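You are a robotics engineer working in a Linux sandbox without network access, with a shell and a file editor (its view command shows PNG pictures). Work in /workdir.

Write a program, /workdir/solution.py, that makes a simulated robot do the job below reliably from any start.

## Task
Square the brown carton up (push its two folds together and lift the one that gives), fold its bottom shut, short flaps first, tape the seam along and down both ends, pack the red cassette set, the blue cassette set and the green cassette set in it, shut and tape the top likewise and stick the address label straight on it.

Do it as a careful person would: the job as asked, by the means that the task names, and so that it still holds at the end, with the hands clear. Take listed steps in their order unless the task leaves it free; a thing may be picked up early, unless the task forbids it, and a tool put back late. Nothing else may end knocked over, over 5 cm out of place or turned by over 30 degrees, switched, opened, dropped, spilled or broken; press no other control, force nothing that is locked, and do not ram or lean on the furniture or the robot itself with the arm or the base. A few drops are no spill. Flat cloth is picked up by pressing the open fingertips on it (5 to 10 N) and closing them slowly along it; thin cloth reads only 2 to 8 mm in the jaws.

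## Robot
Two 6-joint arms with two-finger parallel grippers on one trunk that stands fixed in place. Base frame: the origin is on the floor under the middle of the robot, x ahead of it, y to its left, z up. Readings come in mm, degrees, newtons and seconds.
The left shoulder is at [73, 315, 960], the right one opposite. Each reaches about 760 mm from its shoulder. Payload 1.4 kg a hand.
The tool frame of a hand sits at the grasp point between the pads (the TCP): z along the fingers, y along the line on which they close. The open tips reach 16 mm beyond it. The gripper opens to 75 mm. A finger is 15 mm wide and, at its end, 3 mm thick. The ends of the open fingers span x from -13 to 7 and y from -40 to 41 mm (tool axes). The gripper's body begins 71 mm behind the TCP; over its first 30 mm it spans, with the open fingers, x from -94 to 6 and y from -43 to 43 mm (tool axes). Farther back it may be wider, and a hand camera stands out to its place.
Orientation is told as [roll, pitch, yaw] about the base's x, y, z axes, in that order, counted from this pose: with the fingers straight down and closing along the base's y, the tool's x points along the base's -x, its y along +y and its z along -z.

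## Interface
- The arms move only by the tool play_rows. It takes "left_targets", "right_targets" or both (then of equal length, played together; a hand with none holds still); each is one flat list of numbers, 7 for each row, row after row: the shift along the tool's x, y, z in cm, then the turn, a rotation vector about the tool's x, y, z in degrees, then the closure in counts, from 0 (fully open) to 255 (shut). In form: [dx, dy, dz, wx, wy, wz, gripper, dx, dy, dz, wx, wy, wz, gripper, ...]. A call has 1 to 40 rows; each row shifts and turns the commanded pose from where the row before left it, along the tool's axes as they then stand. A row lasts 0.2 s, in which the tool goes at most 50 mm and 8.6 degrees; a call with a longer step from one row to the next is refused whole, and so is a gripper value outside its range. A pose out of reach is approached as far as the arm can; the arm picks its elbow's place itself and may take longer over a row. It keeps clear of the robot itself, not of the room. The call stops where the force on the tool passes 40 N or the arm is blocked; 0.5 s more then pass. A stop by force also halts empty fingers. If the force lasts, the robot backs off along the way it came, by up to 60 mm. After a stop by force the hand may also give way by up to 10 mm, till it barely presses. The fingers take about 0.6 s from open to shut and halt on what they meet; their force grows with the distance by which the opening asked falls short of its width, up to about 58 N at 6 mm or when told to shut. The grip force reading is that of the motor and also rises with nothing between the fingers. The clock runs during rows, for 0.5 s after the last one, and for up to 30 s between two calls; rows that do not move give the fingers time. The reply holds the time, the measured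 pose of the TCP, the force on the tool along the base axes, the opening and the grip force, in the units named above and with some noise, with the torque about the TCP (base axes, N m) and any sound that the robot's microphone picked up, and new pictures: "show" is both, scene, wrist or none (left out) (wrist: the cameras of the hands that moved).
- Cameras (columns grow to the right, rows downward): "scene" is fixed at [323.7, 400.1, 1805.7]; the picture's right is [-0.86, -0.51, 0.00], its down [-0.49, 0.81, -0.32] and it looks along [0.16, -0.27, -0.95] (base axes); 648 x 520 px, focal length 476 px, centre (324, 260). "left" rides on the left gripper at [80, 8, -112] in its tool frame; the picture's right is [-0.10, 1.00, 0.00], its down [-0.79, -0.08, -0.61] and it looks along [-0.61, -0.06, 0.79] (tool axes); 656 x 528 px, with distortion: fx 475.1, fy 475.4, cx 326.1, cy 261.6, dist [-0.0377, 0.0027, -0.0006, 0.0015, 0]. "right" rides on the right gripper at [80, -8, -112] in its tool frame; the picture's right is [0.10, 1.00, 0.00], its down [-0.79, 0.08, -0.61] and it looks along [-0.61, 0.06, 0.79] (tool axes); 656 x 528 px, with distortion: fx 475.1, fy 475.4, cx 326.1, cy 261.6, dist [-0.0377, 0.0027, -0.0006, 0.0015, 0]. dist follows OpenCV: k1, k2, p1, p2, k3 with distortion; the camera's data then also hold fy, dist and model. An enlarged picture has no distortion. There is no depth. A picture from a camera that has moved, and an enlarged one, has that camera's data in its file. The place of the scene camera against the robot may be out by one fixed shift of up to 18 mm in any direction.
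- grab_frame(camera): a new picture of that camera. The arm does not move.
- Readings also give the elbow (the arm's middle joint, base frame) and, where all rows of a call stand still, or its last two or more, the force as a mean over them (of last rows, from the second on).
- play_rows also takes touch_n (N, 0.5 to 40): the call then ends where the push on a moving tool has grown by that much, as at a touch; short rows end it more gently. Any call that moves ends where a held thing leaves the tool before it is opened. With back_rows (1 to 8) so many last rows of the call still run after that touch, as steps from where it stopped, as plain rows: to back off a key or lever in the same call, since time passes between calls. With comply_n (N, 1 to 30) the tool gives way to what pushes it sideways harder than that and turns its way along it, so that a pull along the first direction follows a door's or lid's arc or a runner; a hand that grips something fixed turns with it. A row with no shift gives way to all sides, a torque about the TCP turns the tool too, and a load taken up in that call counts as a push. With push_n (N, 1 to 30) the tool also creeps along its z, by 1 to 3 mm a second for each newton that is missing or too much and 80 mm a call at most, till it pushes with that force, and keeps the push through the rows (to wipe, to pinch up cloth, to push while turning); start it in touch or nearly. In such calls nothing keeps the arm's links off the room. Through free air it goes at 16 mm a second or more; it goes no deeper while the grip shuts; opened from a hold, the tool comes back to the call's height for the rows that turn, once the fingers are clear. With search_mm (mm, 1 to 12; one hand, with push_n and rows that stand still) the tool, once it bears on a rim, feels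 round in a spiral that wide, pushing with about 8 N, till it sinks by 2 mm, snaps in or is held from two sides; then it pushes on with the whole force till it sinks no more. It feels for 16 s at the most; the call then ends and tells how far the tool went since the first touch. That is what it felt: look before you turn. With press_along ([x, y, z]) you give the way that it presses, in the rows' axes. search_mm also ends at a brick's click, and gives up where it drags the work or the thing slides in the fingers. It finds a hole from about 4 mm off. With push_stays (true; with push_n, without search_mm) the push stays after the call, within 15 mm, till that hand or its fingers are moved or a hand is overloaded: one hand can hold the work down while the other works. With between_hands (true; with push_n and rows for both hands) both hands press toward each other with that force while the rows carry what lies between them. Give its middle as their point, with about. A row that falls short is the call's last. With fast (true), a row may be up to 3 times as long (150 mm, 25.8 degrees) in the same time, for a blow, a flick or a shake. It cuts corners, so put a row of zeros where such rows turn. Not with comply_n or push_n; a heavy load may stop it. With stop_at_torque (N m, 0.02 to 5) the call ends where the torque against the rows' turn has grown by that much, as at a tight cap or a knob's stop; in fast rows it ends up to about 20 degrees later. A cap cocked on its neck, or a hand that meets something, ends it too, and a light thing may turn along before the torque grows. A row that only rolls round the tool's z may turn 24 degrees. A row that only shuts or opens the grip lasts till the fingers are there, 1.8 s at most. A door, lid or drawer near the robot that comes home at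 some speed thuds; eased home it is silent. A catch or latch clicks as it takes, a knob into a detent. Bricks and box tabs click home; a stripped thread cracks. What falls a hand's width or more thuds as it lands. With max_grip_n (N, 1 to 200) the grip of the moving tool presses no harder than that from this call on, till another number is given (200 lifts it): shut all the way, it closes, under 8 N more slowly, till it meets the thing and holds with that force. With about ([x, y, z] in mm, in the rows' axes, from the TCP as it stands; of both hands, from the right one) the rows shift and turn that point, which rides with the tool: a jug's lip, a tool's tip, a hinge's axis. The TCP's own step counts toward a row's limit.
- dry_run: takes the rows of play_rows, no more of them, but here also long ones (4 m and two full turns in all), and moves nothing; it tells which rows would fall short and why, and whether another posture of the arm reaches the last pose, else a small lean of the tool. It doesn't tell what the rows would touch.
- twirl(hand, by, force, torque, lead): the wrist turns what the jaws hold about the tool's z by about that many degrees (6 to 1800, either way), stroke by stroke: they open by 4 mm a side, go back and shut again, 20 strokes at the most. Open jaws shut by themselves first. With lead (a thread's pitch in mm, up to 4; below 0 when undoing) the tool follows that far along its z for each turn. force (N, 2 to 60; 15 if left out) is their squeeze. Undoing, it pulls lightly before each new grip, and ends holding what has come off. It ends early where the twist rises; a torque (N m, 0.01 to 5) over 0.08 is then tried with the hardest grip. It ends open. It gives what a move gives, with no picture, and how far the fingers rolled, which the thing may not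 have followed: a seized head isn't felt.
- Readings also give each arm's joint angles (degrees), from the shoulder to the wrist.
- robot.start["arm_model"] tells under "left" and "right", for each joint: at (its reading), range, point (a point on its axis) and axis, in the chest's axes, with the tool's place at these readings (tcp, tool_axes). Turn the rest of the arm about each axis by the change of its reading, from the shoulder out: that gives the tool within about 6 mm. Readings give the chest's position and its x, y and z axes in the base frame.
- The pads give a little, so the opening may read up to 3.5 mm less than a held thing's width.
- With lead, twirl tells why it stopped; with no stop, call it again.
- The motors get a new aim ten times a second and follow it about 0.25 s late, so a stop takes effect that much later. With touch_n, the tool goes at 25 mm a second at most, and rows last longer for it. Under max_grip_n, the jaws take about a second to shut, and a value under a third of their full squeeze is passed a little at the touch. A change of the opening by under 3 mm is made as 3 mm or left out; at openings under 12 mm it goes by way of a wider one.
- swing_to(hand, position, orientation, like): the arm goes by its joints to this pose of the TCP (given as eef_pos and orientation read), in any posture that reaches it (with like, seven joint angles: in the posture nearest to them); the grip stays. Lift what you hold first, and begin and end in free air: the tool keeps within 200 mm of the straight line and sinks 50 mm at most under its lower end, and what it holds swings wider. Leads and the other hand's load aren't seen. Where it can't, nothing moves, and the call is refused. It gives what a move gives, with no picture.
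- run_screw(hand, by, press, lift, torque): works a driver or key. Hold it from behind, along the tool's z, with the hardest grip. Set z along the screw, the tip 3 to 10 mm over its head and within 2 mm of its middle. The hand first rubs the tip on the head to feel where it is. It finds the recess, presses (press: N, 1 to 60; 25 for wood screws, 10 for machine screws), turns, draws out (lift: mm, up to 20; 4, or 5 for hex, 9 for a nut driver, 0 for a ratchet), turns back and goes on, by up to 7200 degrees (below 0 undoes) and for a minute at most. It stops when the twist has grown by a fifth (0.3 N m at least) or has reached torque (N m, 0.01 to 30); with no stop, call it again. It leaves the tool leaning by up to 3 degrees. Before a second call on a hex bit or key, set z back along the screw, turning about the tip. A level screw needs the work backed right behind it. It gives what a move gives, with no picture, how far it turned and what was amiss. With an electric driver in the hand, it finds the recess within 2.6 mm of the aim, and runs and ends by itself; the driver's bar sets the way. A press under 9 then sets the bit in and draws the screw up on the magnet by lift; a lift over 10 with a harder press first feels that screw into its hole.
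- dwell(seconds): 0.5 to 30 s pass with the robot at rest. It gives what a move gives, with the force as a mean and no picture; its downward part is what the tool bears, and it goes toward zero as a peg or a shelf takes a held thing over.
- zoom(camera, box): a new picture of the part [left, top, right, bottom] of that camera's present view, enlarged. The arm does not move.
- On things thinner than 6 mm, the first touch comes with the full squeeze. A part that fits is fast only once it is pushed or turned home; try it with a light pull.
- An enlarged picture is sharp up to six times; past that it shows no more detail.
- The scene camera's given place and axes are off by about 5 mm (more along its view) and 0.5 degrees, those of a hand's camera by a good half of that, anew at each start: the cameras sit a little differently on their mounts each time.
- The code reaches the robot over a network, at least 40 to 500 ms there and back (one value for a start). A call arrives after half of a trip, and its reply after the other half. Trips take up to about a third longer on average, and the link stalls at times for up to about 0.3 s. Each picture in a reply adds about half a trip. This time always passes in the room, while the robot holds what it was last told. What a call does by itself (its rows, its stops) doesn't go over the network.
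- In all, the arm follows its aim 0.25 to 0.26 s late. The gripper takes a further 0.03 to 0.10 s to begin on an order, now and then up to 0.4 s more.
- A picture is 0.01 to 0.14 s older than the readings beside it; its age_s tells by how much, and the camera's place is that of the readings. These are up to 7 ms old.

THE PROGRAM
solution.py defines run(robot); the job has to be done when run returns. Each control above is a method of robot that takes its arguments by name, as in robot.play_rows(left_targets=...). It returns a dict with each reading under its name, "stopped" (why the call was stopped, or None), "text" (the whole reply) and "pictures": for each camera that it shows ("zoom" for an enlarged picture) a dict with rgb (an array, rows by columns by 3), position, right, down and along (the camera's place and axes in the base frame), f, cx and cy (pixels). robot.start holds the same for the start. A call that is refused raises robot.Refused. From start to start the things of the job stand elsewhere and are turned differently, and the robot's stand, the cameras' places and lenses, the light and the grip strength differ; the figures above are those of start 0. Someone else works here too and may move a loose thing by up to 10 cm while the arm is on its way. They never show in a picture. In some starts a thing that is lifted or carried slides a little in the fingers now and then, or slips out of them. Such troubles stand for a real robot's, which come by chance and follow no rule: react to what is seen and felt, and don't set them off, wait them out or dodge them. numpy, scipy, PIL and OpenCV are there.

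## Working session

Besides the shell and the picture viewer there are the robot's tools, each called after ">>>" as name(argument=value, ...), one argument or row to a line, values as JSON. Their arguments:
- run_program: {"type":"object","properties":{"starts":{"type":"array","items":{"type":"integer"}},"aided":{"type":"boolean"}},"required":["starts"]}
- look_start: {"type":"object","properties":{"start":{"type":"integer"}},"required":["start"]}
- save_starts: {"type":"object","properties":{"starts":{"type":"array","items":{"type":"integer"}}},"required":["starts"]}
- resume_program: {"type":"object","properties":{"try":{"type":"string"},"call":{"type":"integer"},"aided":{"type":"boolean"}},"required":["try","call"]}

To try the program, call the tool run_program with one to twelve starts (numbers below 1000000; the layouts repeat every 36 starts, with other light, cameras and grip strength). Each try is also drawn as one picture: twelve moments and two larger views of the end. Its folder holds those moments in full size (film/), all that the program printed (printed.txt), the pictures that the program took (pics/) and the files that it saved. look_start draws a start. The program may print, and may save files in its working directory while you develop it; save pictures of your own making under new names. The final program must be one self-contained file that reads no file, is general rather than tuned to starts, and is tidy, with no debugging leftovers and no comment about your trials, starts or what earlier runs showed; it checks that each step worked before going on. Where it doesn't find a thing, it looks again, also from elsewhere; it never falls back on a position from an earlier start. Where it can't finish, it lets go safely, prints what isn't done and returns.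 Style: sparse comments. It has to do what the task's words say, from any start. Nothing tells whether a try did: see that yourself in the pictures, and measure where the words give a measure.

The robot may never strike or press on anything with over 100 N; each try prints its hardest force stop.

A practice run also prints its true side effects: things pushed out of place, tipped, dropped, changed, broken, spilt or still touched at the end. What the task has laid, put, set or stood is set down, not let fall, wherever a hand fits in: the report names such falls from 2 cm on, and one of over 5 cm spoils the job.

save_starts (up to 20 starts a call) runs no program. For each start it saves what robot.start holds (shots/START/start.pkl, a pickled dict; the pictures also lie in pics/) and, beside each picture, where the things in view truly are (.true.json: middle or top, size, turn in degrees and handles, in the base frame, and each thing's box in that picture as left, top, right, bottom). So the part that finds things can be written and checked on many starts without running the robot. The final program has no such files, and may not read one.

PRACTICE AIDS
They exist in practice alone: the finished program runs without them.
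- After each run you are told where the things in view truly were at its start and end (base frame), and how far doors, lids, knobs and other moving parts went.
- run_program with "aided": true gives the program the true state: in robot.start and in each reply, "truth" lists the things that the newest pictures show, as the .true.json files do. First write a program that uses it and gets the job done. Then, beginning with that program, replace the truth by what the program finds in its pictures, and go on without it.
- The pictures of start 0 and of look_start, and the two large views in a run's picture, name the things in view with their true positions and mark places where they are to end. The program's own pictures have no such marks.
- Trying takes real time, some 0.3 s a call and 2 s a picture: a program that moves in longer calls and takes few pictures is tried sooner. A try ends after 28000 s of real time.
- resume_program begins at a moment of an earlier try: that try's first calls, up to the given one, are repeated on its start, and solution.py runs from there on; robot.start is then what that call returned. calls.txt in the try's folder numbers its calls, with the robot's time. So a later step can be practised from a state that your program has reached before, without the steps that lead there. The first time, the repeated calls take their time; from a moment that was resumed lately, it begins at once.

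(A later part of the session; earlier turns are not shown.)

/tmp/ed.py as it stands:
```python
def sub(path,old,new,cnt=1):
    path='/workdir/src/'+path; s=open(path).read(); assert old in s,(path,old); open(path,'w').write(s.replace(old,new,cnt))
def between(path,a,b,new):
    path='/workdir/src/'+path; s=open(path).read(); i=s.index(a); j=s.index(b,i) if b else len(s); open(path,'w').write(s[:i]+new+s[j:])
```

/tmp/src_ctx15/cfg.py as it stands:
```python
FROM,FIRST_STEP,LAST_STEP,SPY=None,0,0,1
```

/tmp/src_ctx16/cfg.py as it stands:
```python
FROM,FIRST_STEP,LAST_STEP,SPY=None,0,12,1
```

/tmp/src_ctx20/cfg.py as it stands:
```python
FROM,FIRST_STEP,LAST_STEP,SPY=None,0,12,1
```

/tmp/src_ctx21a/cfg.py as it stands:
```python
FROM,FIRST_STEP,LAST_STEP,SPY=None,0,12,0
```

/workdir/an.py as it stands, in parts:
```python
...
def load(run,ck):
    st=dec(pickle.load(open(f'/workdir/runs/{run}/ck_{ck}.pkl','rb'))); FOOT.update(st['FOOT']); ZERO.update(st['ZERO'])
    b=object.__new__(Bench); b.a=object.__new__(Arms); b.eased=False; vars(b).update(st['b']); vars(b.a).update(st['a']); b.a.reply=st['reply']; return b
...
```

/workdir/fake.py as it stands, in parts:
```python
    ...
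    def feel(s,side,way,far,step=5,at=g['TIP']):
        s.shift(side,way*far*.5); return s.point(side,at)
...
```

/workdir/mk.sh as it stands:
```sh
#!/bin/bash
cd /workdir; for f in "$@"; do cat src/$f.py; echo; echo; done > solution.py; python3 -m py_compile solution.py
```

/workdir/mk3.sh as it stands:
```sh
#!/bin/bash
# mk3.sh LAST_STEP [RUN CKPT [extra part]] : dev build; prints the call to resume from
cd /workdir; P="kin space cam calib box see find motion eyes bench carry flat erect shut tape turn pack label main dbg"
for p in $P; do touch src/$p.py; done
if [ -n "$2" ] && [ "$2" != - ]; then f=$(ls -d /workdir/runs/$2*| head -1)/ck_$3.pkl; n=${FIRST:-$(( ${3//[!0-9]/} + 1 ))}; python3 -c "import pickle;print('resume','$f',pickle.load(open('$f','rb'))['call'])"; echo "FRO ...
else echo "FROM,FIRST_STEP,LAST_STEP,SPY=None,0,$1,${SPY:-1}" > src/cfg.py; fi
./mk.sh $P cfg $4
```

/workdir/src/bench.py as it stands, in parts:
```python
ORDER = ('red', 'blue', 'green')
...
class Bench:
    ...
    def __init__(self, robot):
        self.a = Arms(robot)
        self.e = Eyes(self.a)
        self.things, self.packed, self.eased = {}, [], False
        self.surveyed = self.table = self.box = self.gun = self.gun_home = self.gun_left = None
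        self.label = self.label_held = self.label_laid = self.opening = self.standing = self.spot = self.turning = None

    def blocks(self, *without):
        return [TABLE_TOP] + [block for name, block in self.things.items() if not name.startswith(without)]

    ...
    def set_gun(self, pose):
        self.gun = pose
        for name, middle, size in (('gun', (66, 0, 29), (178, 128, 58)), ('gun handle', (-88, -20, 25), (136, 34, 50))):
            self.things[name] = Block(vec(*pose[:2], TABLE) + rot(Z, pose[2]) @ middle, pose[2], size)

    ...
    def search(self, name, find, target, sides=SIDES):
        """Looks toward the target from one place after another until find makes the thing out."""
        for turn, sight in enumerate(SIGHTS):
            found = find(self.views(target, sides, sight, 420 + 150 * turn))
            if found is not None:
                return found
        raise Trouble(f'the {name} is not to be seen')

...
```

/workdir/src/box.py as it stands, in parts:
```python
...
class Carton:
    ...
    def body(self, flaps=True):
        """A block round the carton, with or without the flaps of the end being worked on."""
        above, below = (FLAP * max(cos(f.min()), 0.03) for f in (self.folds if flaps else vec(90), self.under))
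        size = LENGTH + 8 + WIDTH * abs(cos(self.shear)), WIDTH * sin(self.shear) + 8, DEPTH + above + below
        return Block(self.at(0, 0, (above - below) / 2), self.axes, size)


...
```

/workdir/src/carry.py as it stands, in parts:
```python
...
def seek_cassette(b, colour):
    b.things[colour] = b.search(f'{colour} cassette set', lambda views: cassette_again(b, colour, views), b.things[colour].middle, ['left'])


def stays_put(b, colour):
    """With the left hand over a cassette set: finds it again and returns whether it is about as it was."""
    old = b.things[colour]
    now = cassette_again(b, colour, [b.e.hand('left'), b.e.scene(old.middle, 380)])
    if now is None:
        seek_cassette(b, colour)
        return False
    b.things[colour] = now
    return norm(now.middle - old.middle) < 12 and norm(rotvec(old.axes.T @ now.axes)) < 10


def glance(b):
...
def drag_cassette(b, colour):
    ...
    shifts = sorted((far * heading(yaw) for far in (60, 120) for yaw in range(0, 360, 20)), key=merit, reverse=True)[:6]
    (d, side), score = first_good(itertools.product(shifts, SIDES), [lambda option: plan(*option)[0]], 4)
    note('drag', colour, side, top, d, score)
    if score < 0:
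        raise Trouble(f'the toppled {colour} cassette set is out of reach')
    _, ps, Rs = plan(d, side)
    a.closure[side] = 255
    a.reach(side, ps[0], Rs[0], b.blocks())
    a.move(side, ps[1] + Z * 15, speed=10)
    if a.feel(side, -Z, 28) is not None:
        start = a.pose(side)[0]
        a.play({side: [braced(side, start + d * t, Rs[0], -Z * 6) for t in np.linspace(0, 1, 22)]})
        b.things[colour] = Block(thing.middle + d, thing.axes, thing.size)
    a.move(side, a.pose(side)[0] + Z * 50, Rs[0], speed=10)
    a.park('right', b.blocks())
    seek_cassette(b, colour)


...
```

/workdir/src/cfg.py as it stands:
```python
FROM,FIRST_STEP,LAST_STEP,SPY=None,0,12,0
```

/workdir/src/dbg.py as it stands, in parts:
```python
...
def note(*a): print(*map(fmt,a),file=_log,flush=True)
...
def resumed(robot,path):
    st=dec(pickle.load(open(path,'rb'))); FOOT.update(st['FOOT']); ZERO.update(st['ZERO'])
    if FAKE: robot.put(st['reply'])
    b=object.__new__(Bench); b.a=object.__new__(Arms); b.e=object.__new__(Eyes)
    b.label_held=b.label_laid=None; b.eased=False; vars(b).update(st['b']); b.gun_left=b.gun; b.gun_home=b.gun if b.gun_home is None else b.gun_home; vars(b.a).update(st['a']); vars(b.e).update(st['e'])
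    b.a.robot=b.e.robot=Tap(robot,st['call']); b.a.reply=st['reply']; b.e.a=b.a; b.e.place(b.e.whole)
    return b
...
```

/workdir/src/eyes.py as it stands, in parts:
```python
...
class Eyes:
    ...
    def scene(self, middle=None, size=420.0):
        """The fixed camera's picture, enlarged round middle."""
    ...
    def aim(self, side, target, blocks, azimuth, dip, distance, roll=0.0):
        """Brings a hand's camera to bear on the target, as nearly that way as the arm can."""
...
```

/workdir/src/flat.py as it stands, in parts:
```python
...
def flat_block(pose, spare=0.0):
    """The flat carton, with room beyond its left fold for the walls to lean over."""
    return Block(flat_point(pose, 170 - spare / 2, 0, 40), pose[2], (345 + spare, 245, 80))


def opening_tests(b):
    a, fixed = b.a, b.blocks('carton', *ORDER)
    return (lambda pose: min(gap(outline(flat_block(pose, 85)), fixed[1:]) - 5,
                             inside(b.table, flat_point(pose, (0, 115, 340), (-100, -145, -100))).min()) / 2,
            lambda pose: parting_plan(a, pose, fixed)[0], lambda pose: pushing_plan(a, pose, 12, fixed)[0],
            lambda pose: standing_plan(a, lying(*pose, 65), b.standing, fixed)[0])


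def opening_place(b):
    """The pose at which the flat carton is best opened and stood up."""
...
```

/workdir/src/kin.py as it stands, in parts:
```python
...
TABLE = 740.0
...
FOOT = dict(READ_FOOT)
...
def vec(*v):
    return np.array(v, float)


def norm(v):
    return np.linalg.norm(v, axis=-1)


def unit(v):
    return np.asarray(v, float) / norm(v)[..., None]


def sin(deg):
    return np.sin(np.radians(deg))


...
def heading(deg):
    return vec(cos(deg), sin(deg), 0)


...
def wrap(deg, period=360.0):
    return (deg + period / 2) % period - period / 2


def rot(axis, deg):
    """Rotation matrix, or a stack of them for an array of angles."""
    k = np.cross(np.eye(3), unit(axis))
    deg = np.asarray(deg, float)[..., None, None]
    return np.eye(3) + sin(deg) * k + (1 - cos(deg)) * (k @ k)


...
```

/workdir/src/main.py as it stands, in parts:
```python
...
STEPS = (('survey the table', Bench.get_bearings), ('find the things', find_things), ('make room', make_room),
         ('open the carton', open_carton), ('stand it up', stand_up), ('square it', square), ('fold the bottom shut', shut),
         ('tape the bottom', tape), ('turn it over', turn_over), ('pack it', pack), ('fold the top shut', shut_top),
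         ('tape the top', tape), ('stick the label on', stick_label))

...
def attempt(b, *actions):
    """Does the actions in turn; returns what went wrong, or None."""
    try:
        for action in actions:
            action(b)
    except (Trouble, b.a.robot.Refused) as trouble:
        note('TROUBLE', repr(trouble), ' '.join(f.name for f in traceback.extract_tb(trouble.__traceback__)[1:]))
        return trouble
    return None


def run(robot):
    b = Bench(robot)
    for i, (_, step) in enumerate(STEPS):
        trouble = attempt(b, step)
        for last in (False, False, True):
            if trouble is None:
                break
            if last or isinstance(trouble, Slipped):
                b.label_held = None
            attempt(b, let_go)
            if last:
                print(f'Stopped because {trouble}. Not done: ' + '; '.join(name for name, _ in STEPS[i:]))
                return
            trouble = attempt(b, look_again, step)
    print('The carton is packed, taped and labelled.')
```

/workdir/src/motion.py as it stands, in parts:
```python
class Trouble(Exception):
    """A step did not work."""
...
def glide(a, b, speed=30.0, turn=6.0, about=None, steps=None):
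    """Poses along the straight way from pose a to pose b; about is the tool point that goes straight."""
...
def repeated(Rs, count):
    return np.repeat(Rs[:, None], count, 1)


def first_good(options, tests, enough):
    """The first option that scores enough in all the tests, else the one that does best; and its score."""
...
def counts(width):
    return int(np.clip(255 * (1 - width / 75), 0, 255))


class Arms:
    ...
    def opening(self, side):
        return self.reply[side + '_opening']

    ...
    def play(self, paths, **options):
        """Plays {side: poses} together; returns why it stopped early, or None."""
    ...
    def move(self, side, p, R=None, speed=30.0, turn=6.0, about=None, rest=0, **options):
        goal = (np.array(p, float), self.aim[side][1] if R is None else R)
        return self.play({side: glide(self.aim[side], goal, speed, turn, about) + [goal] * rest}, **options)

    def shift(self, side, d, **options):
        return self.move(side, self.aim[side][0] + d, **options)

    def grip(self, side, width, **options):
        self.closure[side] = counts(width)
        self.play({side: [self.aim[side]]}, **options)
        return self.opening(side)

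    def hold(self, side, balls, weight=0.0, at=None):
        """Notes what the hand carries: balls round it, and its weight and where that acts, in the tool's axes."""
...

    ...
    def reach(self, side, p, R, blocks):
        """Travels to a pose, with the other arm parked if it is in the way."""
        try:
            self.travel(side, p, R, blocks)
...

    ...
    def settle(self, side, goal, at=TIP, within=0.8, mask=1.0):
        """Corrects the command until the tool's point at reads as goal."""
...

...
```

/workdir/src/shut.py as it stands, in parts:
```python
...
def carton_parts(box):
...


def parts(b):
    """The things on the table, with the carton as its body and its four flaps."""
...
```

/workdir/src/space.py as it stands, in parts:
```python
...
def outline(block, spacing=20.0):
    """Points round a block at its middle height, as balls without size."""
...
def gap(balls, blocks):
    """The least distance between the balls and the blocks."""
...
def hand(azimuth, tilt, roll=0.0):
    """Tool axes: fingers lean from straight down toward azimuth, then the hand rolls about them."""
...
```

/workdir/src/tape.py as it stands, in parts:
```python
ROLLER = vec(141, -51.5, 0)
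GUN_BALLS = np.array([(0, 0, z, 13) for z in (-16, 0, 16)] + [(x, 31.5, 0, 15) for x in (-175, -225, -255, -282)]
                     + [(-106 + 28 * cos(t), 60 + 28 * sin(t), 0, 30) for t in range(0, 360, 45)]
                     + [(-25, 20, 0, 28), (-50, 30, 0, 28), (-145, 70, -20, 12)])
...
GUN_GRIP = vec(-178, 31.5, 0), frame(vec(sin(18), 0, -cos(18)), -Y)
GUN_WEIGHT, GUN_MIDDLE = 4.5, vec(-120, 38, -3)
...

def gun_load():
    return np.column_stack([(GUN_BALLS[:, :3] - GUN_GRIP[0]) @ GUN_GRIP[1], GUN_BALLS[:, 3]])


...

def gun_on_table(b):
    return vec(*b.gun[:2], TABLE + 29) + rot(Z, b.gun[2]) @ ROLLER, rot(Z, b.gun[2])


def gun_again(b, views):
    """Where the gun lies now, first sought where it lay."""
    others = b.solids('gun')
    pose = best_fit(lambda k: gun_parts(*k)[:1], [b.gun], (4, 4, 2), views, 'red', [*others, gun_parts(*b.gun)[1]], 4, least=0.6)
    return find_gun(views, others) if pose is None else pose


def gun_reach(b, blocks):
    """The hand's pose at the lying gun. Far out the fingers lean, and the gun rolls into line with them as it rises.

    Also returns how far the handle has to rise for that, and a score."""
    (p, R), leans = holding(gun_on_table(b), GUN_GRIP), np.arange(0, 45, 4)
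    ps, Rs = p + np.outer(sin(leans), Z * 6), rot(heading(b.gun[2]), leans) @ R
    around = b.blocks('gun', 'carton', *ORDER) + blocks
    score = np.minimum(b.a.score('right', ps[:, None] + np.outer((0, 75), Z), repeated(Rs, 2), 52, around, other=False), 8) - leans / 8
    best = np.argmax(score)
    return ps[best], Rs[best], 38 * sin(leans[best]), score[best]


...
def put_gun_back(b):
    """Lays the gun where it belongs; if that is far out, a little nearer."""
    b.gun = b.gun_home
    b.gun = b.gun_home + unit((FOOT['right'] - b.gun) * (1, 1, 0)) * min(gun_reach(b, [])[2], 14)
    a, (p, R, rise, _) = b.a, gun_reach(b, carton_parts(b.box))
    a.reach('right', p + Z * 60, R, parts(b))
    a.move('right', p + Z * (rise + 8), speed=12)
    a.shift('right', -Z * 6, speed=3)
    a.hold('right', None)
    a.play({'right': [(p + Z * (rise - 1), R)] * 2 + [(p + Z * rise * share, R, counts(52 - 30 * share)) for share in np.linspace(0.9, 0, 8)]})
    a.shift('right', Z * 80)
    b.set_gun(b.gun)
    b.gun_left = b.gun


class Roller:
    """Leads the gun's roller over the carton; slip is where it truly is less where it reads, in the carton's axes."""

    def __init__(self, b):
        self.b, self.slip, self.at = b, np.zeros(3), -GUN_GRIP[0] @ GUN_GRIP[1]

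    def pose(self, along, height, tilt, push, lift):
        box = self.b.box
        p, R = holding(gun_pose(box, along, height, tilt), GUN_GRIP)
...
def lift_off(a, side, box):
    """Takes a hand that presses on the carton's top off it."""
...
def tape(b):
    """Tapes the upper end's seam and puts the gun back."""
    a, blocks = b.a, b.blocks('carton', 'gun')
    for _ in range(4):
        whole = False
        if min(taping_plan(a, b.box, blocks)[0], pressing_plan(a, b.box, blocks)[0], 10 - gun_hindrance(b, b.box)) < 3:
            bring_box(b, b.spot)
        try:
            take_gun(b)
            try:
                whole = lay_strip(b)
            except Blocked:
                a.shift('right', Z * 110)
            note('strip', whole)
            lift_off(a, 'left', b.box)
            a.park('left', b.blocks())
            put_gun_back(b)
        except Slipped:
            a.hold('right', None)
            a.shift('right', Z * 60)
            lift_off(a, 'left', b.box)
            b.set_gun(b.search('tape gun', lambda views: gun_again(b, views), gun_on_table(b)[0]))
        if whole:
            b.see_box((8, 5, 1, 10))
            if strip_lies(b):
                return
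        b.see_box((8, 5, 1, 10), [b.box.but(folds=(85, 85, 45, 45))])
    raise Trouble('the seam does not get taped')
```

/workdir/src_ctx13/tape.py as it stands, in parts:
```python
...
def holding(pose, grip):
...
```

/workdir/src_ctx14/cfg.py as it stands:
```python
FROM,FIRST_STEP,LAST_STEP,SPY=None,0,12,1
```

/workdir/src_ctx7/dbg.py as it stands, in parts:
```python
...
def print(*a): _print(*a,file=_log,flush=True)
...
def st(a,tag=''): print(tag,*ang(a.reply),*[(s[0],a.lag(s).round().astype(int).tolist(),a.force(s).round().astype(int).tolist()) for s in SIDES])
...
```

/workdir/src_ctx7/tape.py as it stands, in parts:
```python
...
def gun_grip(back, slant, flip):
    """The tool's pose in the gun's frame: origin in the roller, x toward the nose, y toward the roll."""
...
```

View /workdir/runs/093_start146/film.png

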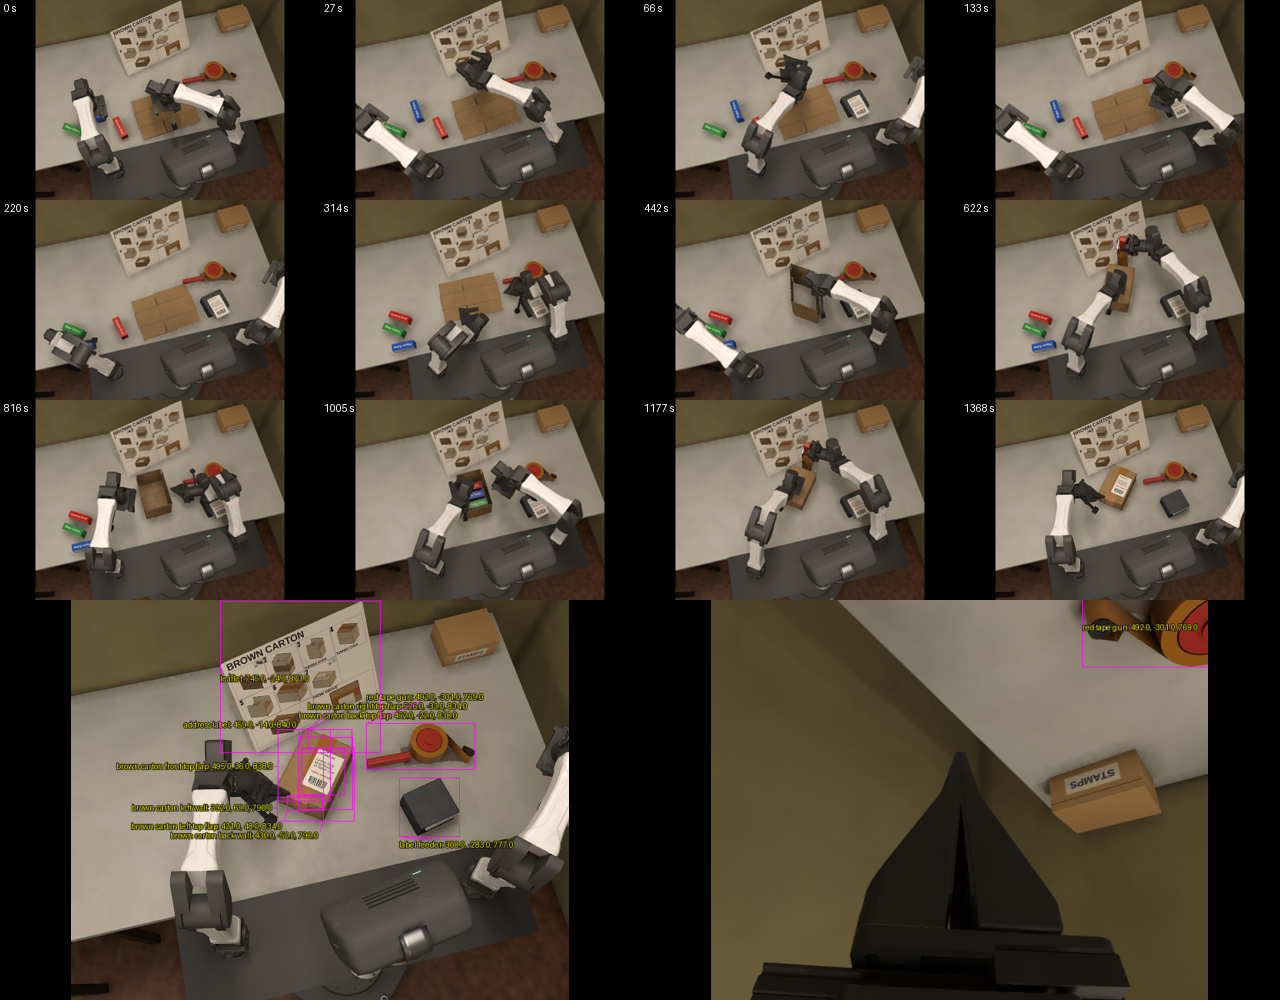

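```bash
cd /workdir; cp -r src /tmp/src_ctx22; grep -n 'gun_reach\|gun_on_table\|gun_load\|gun_left\|gun_home' src/{carry,erect,shut,turn,pack,label,main,flat,bench,eyes,dbg}.py fake.py | cut -c1-200
cat > e1.py <<'E'
from ed import *
sub('flat.py','''    a, fixed = b.a, b.blocks('carton', *ORDER)
    return (lambda pose: min(gap(outline(flat_block(pose, 85)), fixed[1:]) - 5,
''','''    a, fixed = b.a, b.blocks('carton', *ORDER)
    middles = np.array([vec(*block.middle, 0) for block in fixed[1:]])
    return (lambda pose: min(gap(outline(flat_block(pose, 85)), fixed[1:]) - 5, gap(middles, [flat_block(pose, 85)]),
''')
sub('carry.py','''            b.things[colour] = now
    for again''','''            b.things[colour] = now
            if now.axes[2, 2] < 0.5:
                seek_cassette(b, colour)
    for again''')
sub('carry.py','''    a.move(side, ps[1] + Z * 15, speed=10)
    if a.feel(side, -Z, 28) is not None:
''','''    touch = a.feel(side, -Z, 58)
    if touch is not None and touch[2] < top[2] + 18:
''')
sub('tape.py','''def gun_load():
    return np.column_stack([(GUN_BALLS[:, :3] - GUN_GRIP[0]) @ GUN_GRIP[1], GUN_BALLS[:, 3]])
''','''def gun_grip(slant):
    """The grip with the fingers turned toward the handle's end by slant."""
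    return GUN_GRIP[0], GUN_GRIP[1] @ rot(Y, -slant)


def gun_load(slant=0):
    p, R = gun_grip(slant)
    return np.column_stack([(GUN_BALLS[:, :3] - p) @ R, GUN_BALLS[:, 3]])
''')
between('tape.py','def gun_on_table(b):','def gun_again(','''def gun_on_table(pose):
    return vec(*pose[:2], TABLE + 29) + rot(Z, pose[2]) @ ROLLER, rot(Z, pose[2])


''')
between('tape.py','def gun_reach(b, blocks):','class Roller:','''def gun_reach(b, pose, blocks=(), slant=0):
    """The hand's pose at the lying gun. Far out the fingers lean, and the gun rolls into line with them as it rises.

    Also returns how far the handle has to rise for that, and a score."""
    (p, R), leans = holding(gun_on_table(pose), gun_grip(slant)), np.arange(0, 45, 4)
    ps, Rs = p + np.outer(sin(leans), Z * 6), rot(heading(pose[2]), leans) @ R
    around = [*b.blocks('gun', 'carton', *ORDER), *blocks]
    score = np.minimum(b.a.score('right', ps[:, None] + np.outer((0, 75), Z), repeated(Rs, 2), 52, around, other=False), 8) - leans / 8
    best = np.argmax(score)
    return ps[best], Rs[best], 38 * sin(leans[best]), score[best]


def gun_hindrance(b, box):
    return gun_reach(b, b.gun)[3] - gun_reach(b, b.gun, [box.body()])[3]


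def take_gun(b, slant=0):
    """Lifts the gun by its handle."""
    a, b.slant = b.a, slant
    for _ in range(5):
        old, (p, R, *_) = b.gun, gun_reach(b, b.gun, carton_parts(b.box), slant)
        a.closure['right'] = counts(52)
        a.reach('right', p + Z * 75, R, parts(b))
        pose = gun_again(b, [b.e.hand('right'), b.e.scene(p, 450)])
        note('gun', old, pose)
        b.set_gun(b.search('tape gun', lambda views: gun_again(b, views), p, ['right']) if pose is None else pose)
        if pose is None or norm(b.gun - old) > 12:
            continue
        p, R, rise, score = gun_reach(b, b.gun, carton_parts(b.box), slant)
        note('gun reach', rise, score)
        a.move('right', p + Z * 45, R)
        a.move('right', p, speed=12)
        a.settle('right', p, np.zeros(3), 1.5)
        if 17 < a.grip('right', 0, max_grip_n=12) < 27 + rise:
            a.play({'right': [(p + Z * rise * share, R) for share in (0.3, 0.6, 1, 1)]}, max_grip_n=200)
            a.hold('right', gun_load(slant), GUN_WEIGHT, (GUN_MIDDLE - GUN_GRIP[0]) @ gun_grip(slant)[1])
            del b.things['gun'], b.things['gun handle']
            if b.gun_left is not None and norm((b.gun - b.gun_left)[:2]) > 25 and not slant:
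                b.gun_home = b.gun
            b.gun_left = None
            a.play({'right': glide(a.aim['right'], (p + Z * 35, R), 8) + glide((p + Z * 35, R), (p + Z * 70, R), 15)})
            note('gun lifted', a.opening('right'))
            return
        a.grip('right', 52)
        a.move('right', p + Z * 75, R)
    raise Trouble('the tape gun could not be gripped')


def put_gun_back(b):
    """Lays the gun where it belongs; if that is far out, a little nearer."""
    b.gun = b.gun_home + unit((FOOT['right'] - b.gun_home) * (1, 1, 0)) * min(gun_reach(b, b.gun_home)[2], 14)
    a, (p, R, rise, _) = b.a, gun_reach(b, b.gun, carton_parts(b.box), b.slant)
    a.reach('right', p + Z * 60, R, parts(b))
    a.move('right', p + Z * (rise + 8), speed=12)
    a.shift('right', -Z * 6, speed=3)
    a.hold('right', None)
    a.play({'right': [(p + Z * (rise - 1), R)] * 2 + [(p + Z * rise * share, R, counts(52 - 30 * share)) for share in np.linspace(0.9, 0, 8)]})
    a.shift('right', Z * 80)
    b.set_gun(b.gun)
    b.gun_left = b.gun


def lose_gun(b):
    """Finds the gun after it has slipped out of the fingers."""
    a = b.a
    a.hold('right', None)
    a.shift('right', Z * 60)
    lift_off(a, 'left', b.box)
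    b.set_gun(b.search('tape gun', lambda views: gun_again(b, views), gun_on_table(b.gun)[0]))


def tidy_gun(b):
    """Lays the gun back in its place if it has slipped down elsewhere or lies out of the usual grip's reach."""
    for _ in range(3):
        astray = norm((b.gun - b.gun_home)[:2]) > 30 or abs(wrap(b.gun[2] - b.gun_home[2])) > 15
        if not astray or b.gun_left is not None and gun_reach(b, b.gun)[3] > -2:
            return
        reaches = lambda slant: min(gun_reach(b, pose, carton_parts(b.box), slant)[3] for pose in (b.gun, b.gun_home))
        slant, score = first_good((0, 20, 40), [reaches], 2)
        note('tidy', b.gun, b.gun_home, slant, score)
        if score < -5:
            return
        try:
            take_gun(b, slant)
            put_gun_back(b)
        except Slipped:
            lose_gun(b)


''')
sub('tape.py','''            a.hold('right', None)
            a.shift('right', Z * 60)
            lift_off(a, 'left', b.box)
            b.set_gun(b.search('tape gun', lambda views: gun_again(b, views), gun_on_table(b)[0]))
''','''            lose_gun(b)
''')
sub('tape.py','''        whole = False
        if min(''','''        whole = False
        if gun_reach(b, b.gun)[3] < -2:
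            tidy_gun(b)
        if min(''')
sub('bench.py',"self.things, self.packed, self.eased = {}, [], False","self.things, self.packed, self.eased, self.slant = {}, [], False, 0")
sub('main.py',"""         ('tape the bottom', tape), ('turn it over', turn_over), ('pack it', pack), ('fold the top shut', shut_top),
         ('tape the top', tape), ('stick the label on', stick_label))""","""         ('tape the bottom', tape), ('lay the gun back', tidy_gun), ('turn it over', turn_over), ('pack it', pack),
         ('fold the top shut', shut_top), ('tape the top', tape), ('stick the label on', stick_label), ('lay the gun back', tidy_gun))""")
sub('dbg.py',"b.eased=False; vars(b).update(st['b']); b.gun_left=b.gun; b.gun_home=b.gun if b.gun_home is None else b.gun_home;","b.eased=False; b.slant=0; vars(b).update(st['b']);")
E
python3 e1.py && SPY=0 ./mk3.sh 14 - && cat > t144.py <<'E'
from an import *
b=load('093_start144','7')
print(b.gun,b.gun_home,b.gun_left)
for s in (0,20,40):
    print(s,[ (gun_reach(b,p,carton_parts(b.box),s)[2:]) for p in (b.gun,b.gun_home)])
b=load('093_start150','1')
import time;t=time.time()
print(opening_place(b),time.time()-t)
E
python3 t144.py
```

```text
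src/bench.py:12:        self.surveyed = self.table = self.box = self.gun = self.gun_home = self.gun_left = None
src/bench.py:103:        self.gun_home = self.gun_left = self.gun
src/dbg.py:75:    b.label_held=b.label_laid=None; b.eased=False; vars(b).update(st['b']); b.gun_left=b.gun; b.gun_home=b.gun if b.gun_home is None else b.gun_home; vars(b.a).update(st['a']); vars(b.e)
fake.py:49:        b.set_gun(vec(*l['gun'])); b.gun_home=b.gun_left=b.gun; b.set_box(g['lying'](*l['flat'])); b.set_label(vec(*l['label']))
[ 689.1 -315.1 -125.2] [ 655.7 -303.1  -84.1] None
0 [(np.float64(26.397018077441896), np.float64(-43.51421009659708)), (np.float64(12.996765446375411), np.float64(3.037661371788289))]
20 [(np.float64(26.397018077441896), np.float64(-7.073840705452767)), (np.float64(10.474219521045969), np.float64(3.7374658922715014))]
40 [(np.float64(17.83991938586385), np.float64(0.23986162093112284)), (np.float64(12.996765446375411), np.float64(2.7577610177384884))]
opening [460. 260. -82.] 4.5
[460. 260. -82.] 17.12549662590027
```

```bash
cd /workdir; cat > e2.py <<'E'
from ed import *
sub('main.py',"    except (Trouble, b.a.robot.Refused) as trouble:","    except Exception as trouble:")
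sub('main.py',"""    for i, (_, step) in enumerate(STEPS):
        trouble = attempt(b, step)
""","""    for i, (name, step) in enumerate(STEPS):
        print(f'{b.a.reply["time"]:.0f} s: {name}')
        trouble = attempt(b, step)
""")
sub('main.py',"""            trouble = attempt(b, look_again, step)
""","""            print(f'Trying again because {trouble}.')
            trouble = attempt(b, look_again, step)
""")
sub('main.py',"""'; '.join(name for name, _ in STEPS[i:]))""","""'; '.join(left for left, _ in STEPS[i:]))""")
E
python3 e2.py; grep -n "tidy_gun\|slant" src/main.py src/bench.py | head; FIRST=8 SPY=0 ./mk3.sh 8 093_start144 7; cat fake.py | sed -n 40,75p
```

```text
src/main.py:34:         ('tape the bottom', tape), ('lay the gun back', tidy_gun), ('turn it over', turn_over), ('pack it', pack),
src/main.py:35:         ('fold the top shut', shut_top), ('tape the top', tape), ('stick the label on', stick_label), ('lay the gun back', tidy_gun))
src/bench.py:11:        self.things, self.packed, self.eased, self.slant = {}, [], False, 0
resume /workdir/runs/093_start144/ck_7.pkl 421
    g['fit']=lambda shape,guess,*a,**k:(np.array(guess,float),1.,500.)
    def view(s,src,pic):
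        v=g['View'](s.a.robot.start['pictures']['scene'],src); v.reset(vec(150,145,130)); return v
    g['Eyes'].view=view
    if 'Roller' in g:
        g['Roller'].line_up=lambda *a:0; g['Roller'].miss=lambda *a:np.zeros(3); f0=g['Roller'].follow; g['Roller'].follow=lambda s,w:f0(s,w)+9
    g['Eyes'].place=lambda s,v:v
    def stock(b):
        l=L[st%36]; b.table=l['table']; b.things['leaflet']=g['easel'](l['leaf'][:2],l['leaf'][2],470)
        b.set_gun(vec(*l['gun'])); b.gun_home=b.gun_left=b.gun; b.set_box(g['lying'](*l['flat'])); b.set_label(vec(*l['label']))
        b.things.update({c:g['cassette'](*p) for c,p in zip(g['ORDER'],l['cas'])})
    g['Bench'].take_stock=stock; g['STEPS']=(('stock',lambda b:None),*g['STEPS'][1:]); g['glance']=lambda b:None
    g['find_gun']=lambda *a:g['_B'][0].gun; g['find_label']=lambda *a:g['_B'][0].label
    rnd=np.random.default_rng(st); sb=g['Bench'].see_box; sl=g['see_lying']
    def see_box(b,*a,**k):
        who=inspect.stack(0)[1].function; box=b.box
        s={'stand_up':(9,4),'square':(5,2),'carry_box':(6,3),'shut':(5,2),'tape':(7,3)}.get(who)
        if s:
            shear=rnd.uniform(49,66) if who=='stand_up' else box.shear+rnd.normal(0,2.5) if who=='square' and abs(box.shear-90)<.01 else box.shear
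            b.set_box(box.but(middle=box.middle+vec(*rnd.normal(0,s[0],2),0),axes=g['rot'](g['Z'],rnd.normal(0,s[1]))@box.axes,shear=shear))
        return sb(b,*a,**k)
    def see_lying(b,*sh):
        who=inspect.stack(0)[1].function; p=g['flat_pose'](b.box)
        if who in('bring_carton','open_carton'): b.set_box(g['lying'](*(p+rnd.normal(0,(6,6,2))),b.box.shear))
        return sl(b,*sh)
    g['Bench'].see_box=see_box; g['see_lying']=see_lying
    t=time.time(); r=Fake()
    try: g['run'](r); end='ok'
    except Exception as e: end=repr(e)
    txt=open(f'/tmp/fk/{st}.txt').read()
    if len(sys.argv)==2: print(txt[-5000:])
    print(st,end,'%.0fs cpu %.0fs sim'%(time.time()-t,r.r['time']),txt.count('!!'),'!!',flush=True)
if __name__=='__main__':
    S=[int(x) for x in sys.argv[1:]] or range(36)
    if len(S)>1:
        import multiprocessing as mp
```

>>> resume_program(
  try="093_start144",
  call=421,
  aided=true,
)

```text
start 144: the program ran to its end; ended at 746 s after 15 calls; force stops 0; side effects: none; picture: runs/094_start144/film.png
truly, at the start (base frame, mm): brown carton middle [515.0, 100.0, 742.0], turned -90.0 degrees; cassette set middle [440.0, 303.0, 776.0], turned 75.0 degrees; brown carton inside top [473.0, 100.0, 813.0], turned -90.0 degrees; cassette set middle [551.0, 343.0, 776.0], turned -7.0 degrees; cassette set middle [500.0, 453.0, 776.0], turned -170.0 degrees; address label middle [455.0, -280.0, 815.0], turned -90.0 degrees; brown carton back bottom flap middle [431.0, -40.0, 751.0], turned to 0.0 degrees (shut 90.0, open 0.0); brown carton right bottom flap middle [435.0, -70.0, 744.0], turned to -0.0 degrees (shut 90.0, open 0.0); brown carton front bottom flap middle [431.0, 100.0, 742.0], turned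 to 0.0 degrees (shut 90.0, open 0.0); brown carton left bottom flap middle [435.0, 130.0, 748.0], turned to 0.0 degrees (shut 90.0, open 0.0); brown carton back wall middle [515.0, -40.0, 751.0], turned to 178.0 degrees (shut 90.0, open 0.0); brown carton left wall middle [515.0, 130.0, 748.0], turned to 2.0 degrees (shut 90.0, open 0.0); label feeder middle [481.0, -280.0, 777.0], turned -90.0 degrees; brown carton back top flap middle [599.0, -40.0, 751.0], turned to 0.0 degrees (shut 90.0, open 0.0); brown carton left top flap middle [595.0, 130.0, 748.0], turned to 0.0 degrees (shut 90.0, open 0.0); brown carton front top flap middle [599.0, 100.0, 742.0], turned to 0.0 degrees (shut 90.0, open 0.0)
truly, at the end (base frame, mm): brown carton middle [528.0, 45.0, 859.0], turned 147.0 degrees; cassette set middle [445.0, 579.0, 776.0], turned 150.0 degrees; brown carton inside top [489.0, -15.0, 901.0], turned 147.0 degrees; cassette set middle [365.0, 480.0, 776.0], turned 90.0 degrees; cassette set middle [482.0, 480.0, 776.0], turned -150.0 degrees; address label middle [455.0, -280.0, 815.0], turned -90.0 degrees; red tape gun middle [643.0, -306.0, 769.0], turned -84.0 degrees; label feeder middle [481.0, -280.0, 777.0], turned -90.0 degrees; brown carton left wall middle [572.0, -70.0, 859.0], turned to 88.6 degrees (shut 90.0, open 0.0); brown carton left top flap middle [572.0, -70.0, 779.0], turned to 0.0 degrees (shut 90.0, open 0.0); brown carton right bottom flap middle [432.0, 22.0, 903.0], turned to 89.9 degrees (shut 90.0, open 0.0); brown carton right wall middle [402.0, 42.0, 859.0], turned to 88.6 degrees (shut 90.0, open 0.0); brown carton left bottom flap middle [543.0, -50.0, 903.0], turned to 89.9 degrees (shut 90.0, open 0.0); brown carton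 back wall middle [446.0, -73.0, 859.0], turned to 91.4 degrees (shut 90.0, open 0.0); brown carton back top flap middle [447.0, -72.0, 775.0], turned to 1.4 degrees (shut 90.0, open 0.0); brown carton back bottom flap middle [466.0, -43.0, 907.0], turned to 90.3 degrees (shut 90.0, open 0.0)
truly, parts that move: brown carton back bottom flap turns from 90 (shut) to 0 (open) degrees: 0 at the start, -14.5 to 90.3 on the way, 90.3 at the end; brown carton right bottom flap turns from 90 (shut) to 0 (open) degrees: -0 at the start, -0.1 to 102.1 on the way, 89.9 at the end; brown carton front bottom flap turns from 90 (shut) to 0 (open) degrees: 0 at the start, -0.1 to 90.3 on the way, 90.3 at the end; brown carton left bottom flap turns from 90 (shut) to 0 (open) degrees: 0 at the start, -0.5 to 97 on the way, 89.9 at the end; brown carton back wall turns from 90 (shut) to 0 (open) degrees: 178 at the start, 62.1 to 178 on the way, 91.4 at the end; brown carton left wall turns from 90 (shut) to 0 (open) degrees: 2 at the start, 2 to 117.9 on the way, 88.6 at the end; brown carton back top flap turns from 90 (shut) to 0 (open) degrees: 0 at the start, -0.3 to 2.6 on the way, 1.4 at the end; brown carton left top flap turns from 90 (shut) to 0 (open) degrees: 0 at the start, 0 to 0.5 on the way, 0 at the end
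```

```bash
cd /workdir; cat runs/094_start144/log.txt | cut -c1-200; SPY=0 ./mk3.sh 14 - && cp solution.py /tmp/full.py && SOL=/tmp/full.py OMP_NUM_THREADS=1 timeout 560 python3 fake.py 0 6 12 18 24 30
```

```text
>> 8 lay the gun back
tidy [ 689.1 -315.1 -125.2] [ 655.7 -303.1  -84.1] 40 0.2
gun [ 689.1 -315.1 -125.2] [ 690.6 -315.4 -121.4]
gun reach 17.8 0.2
gun lifted 21.8
== checkpoint 8 call 436 t 746.3 cpu 3.1
DONE
0 ok 52s cpu 797s sim 0 !!
12 ok 48s cpu 810s sim 0 !!
6 ok 154s cpu 849s sim 0 !!
18 ok 56s cpu 806s sim 0 !!
30 ok 47s cpu 795s sim 0 !!
24 ok 116s cpu 810s sim 0 !!
```

View /workdir/runs/094_start144/film.png

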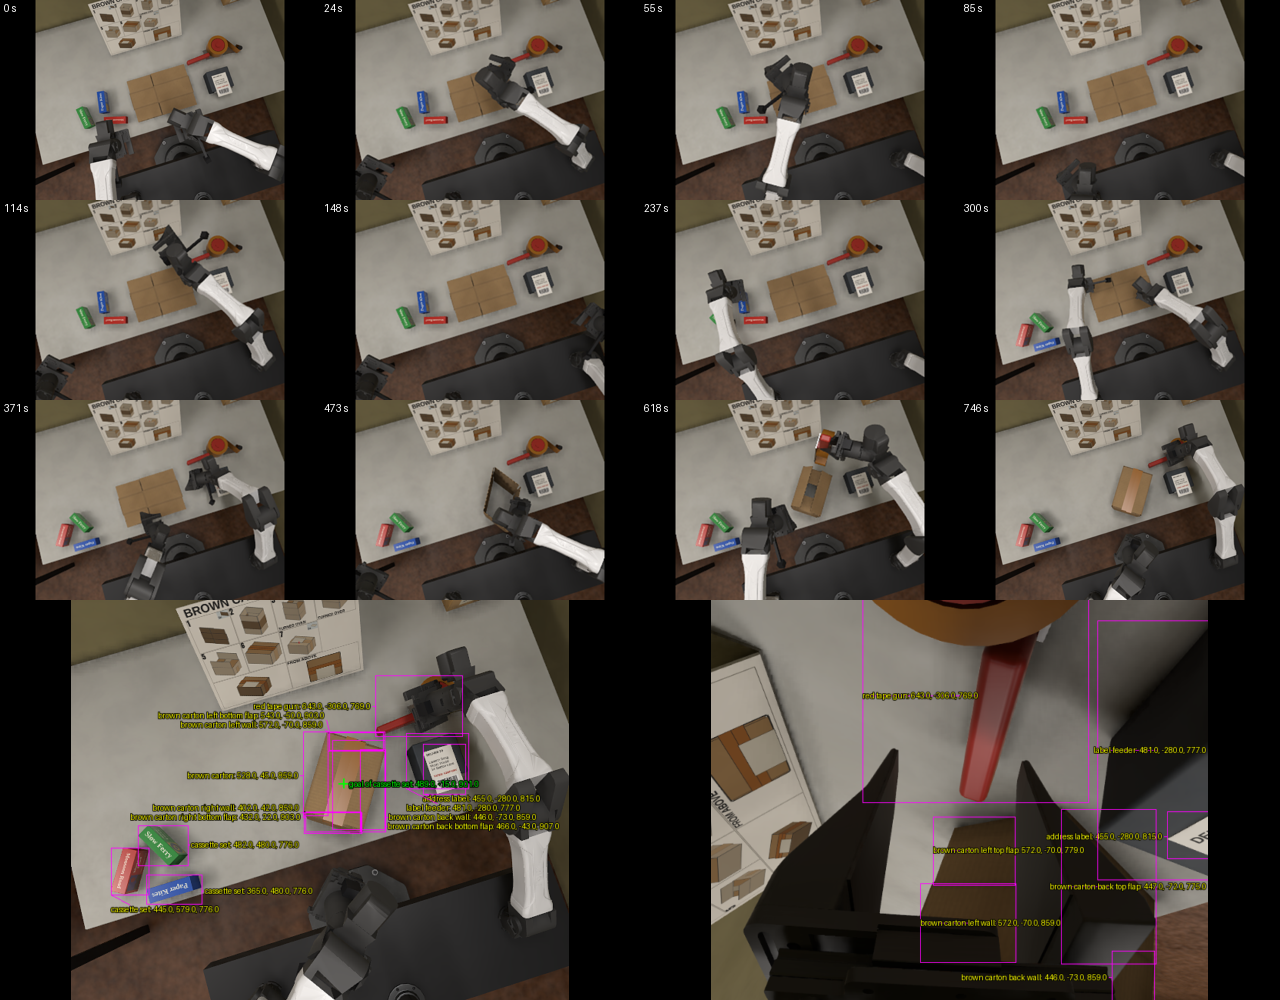

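```bash
cd /workdir; SPY=0 ./mk3.sh 14 - ; cat src/cfg.py; python3 -c "import ast;ast.parse(open('solution.py').read());print('ok')"; df -h /workdir | tail -1
```

```text
FROM,FIRST_STEP,LAST_STEP,SPY=None,0,14,0
ok
/dev/vda        252G   14G   68G  17% /
```

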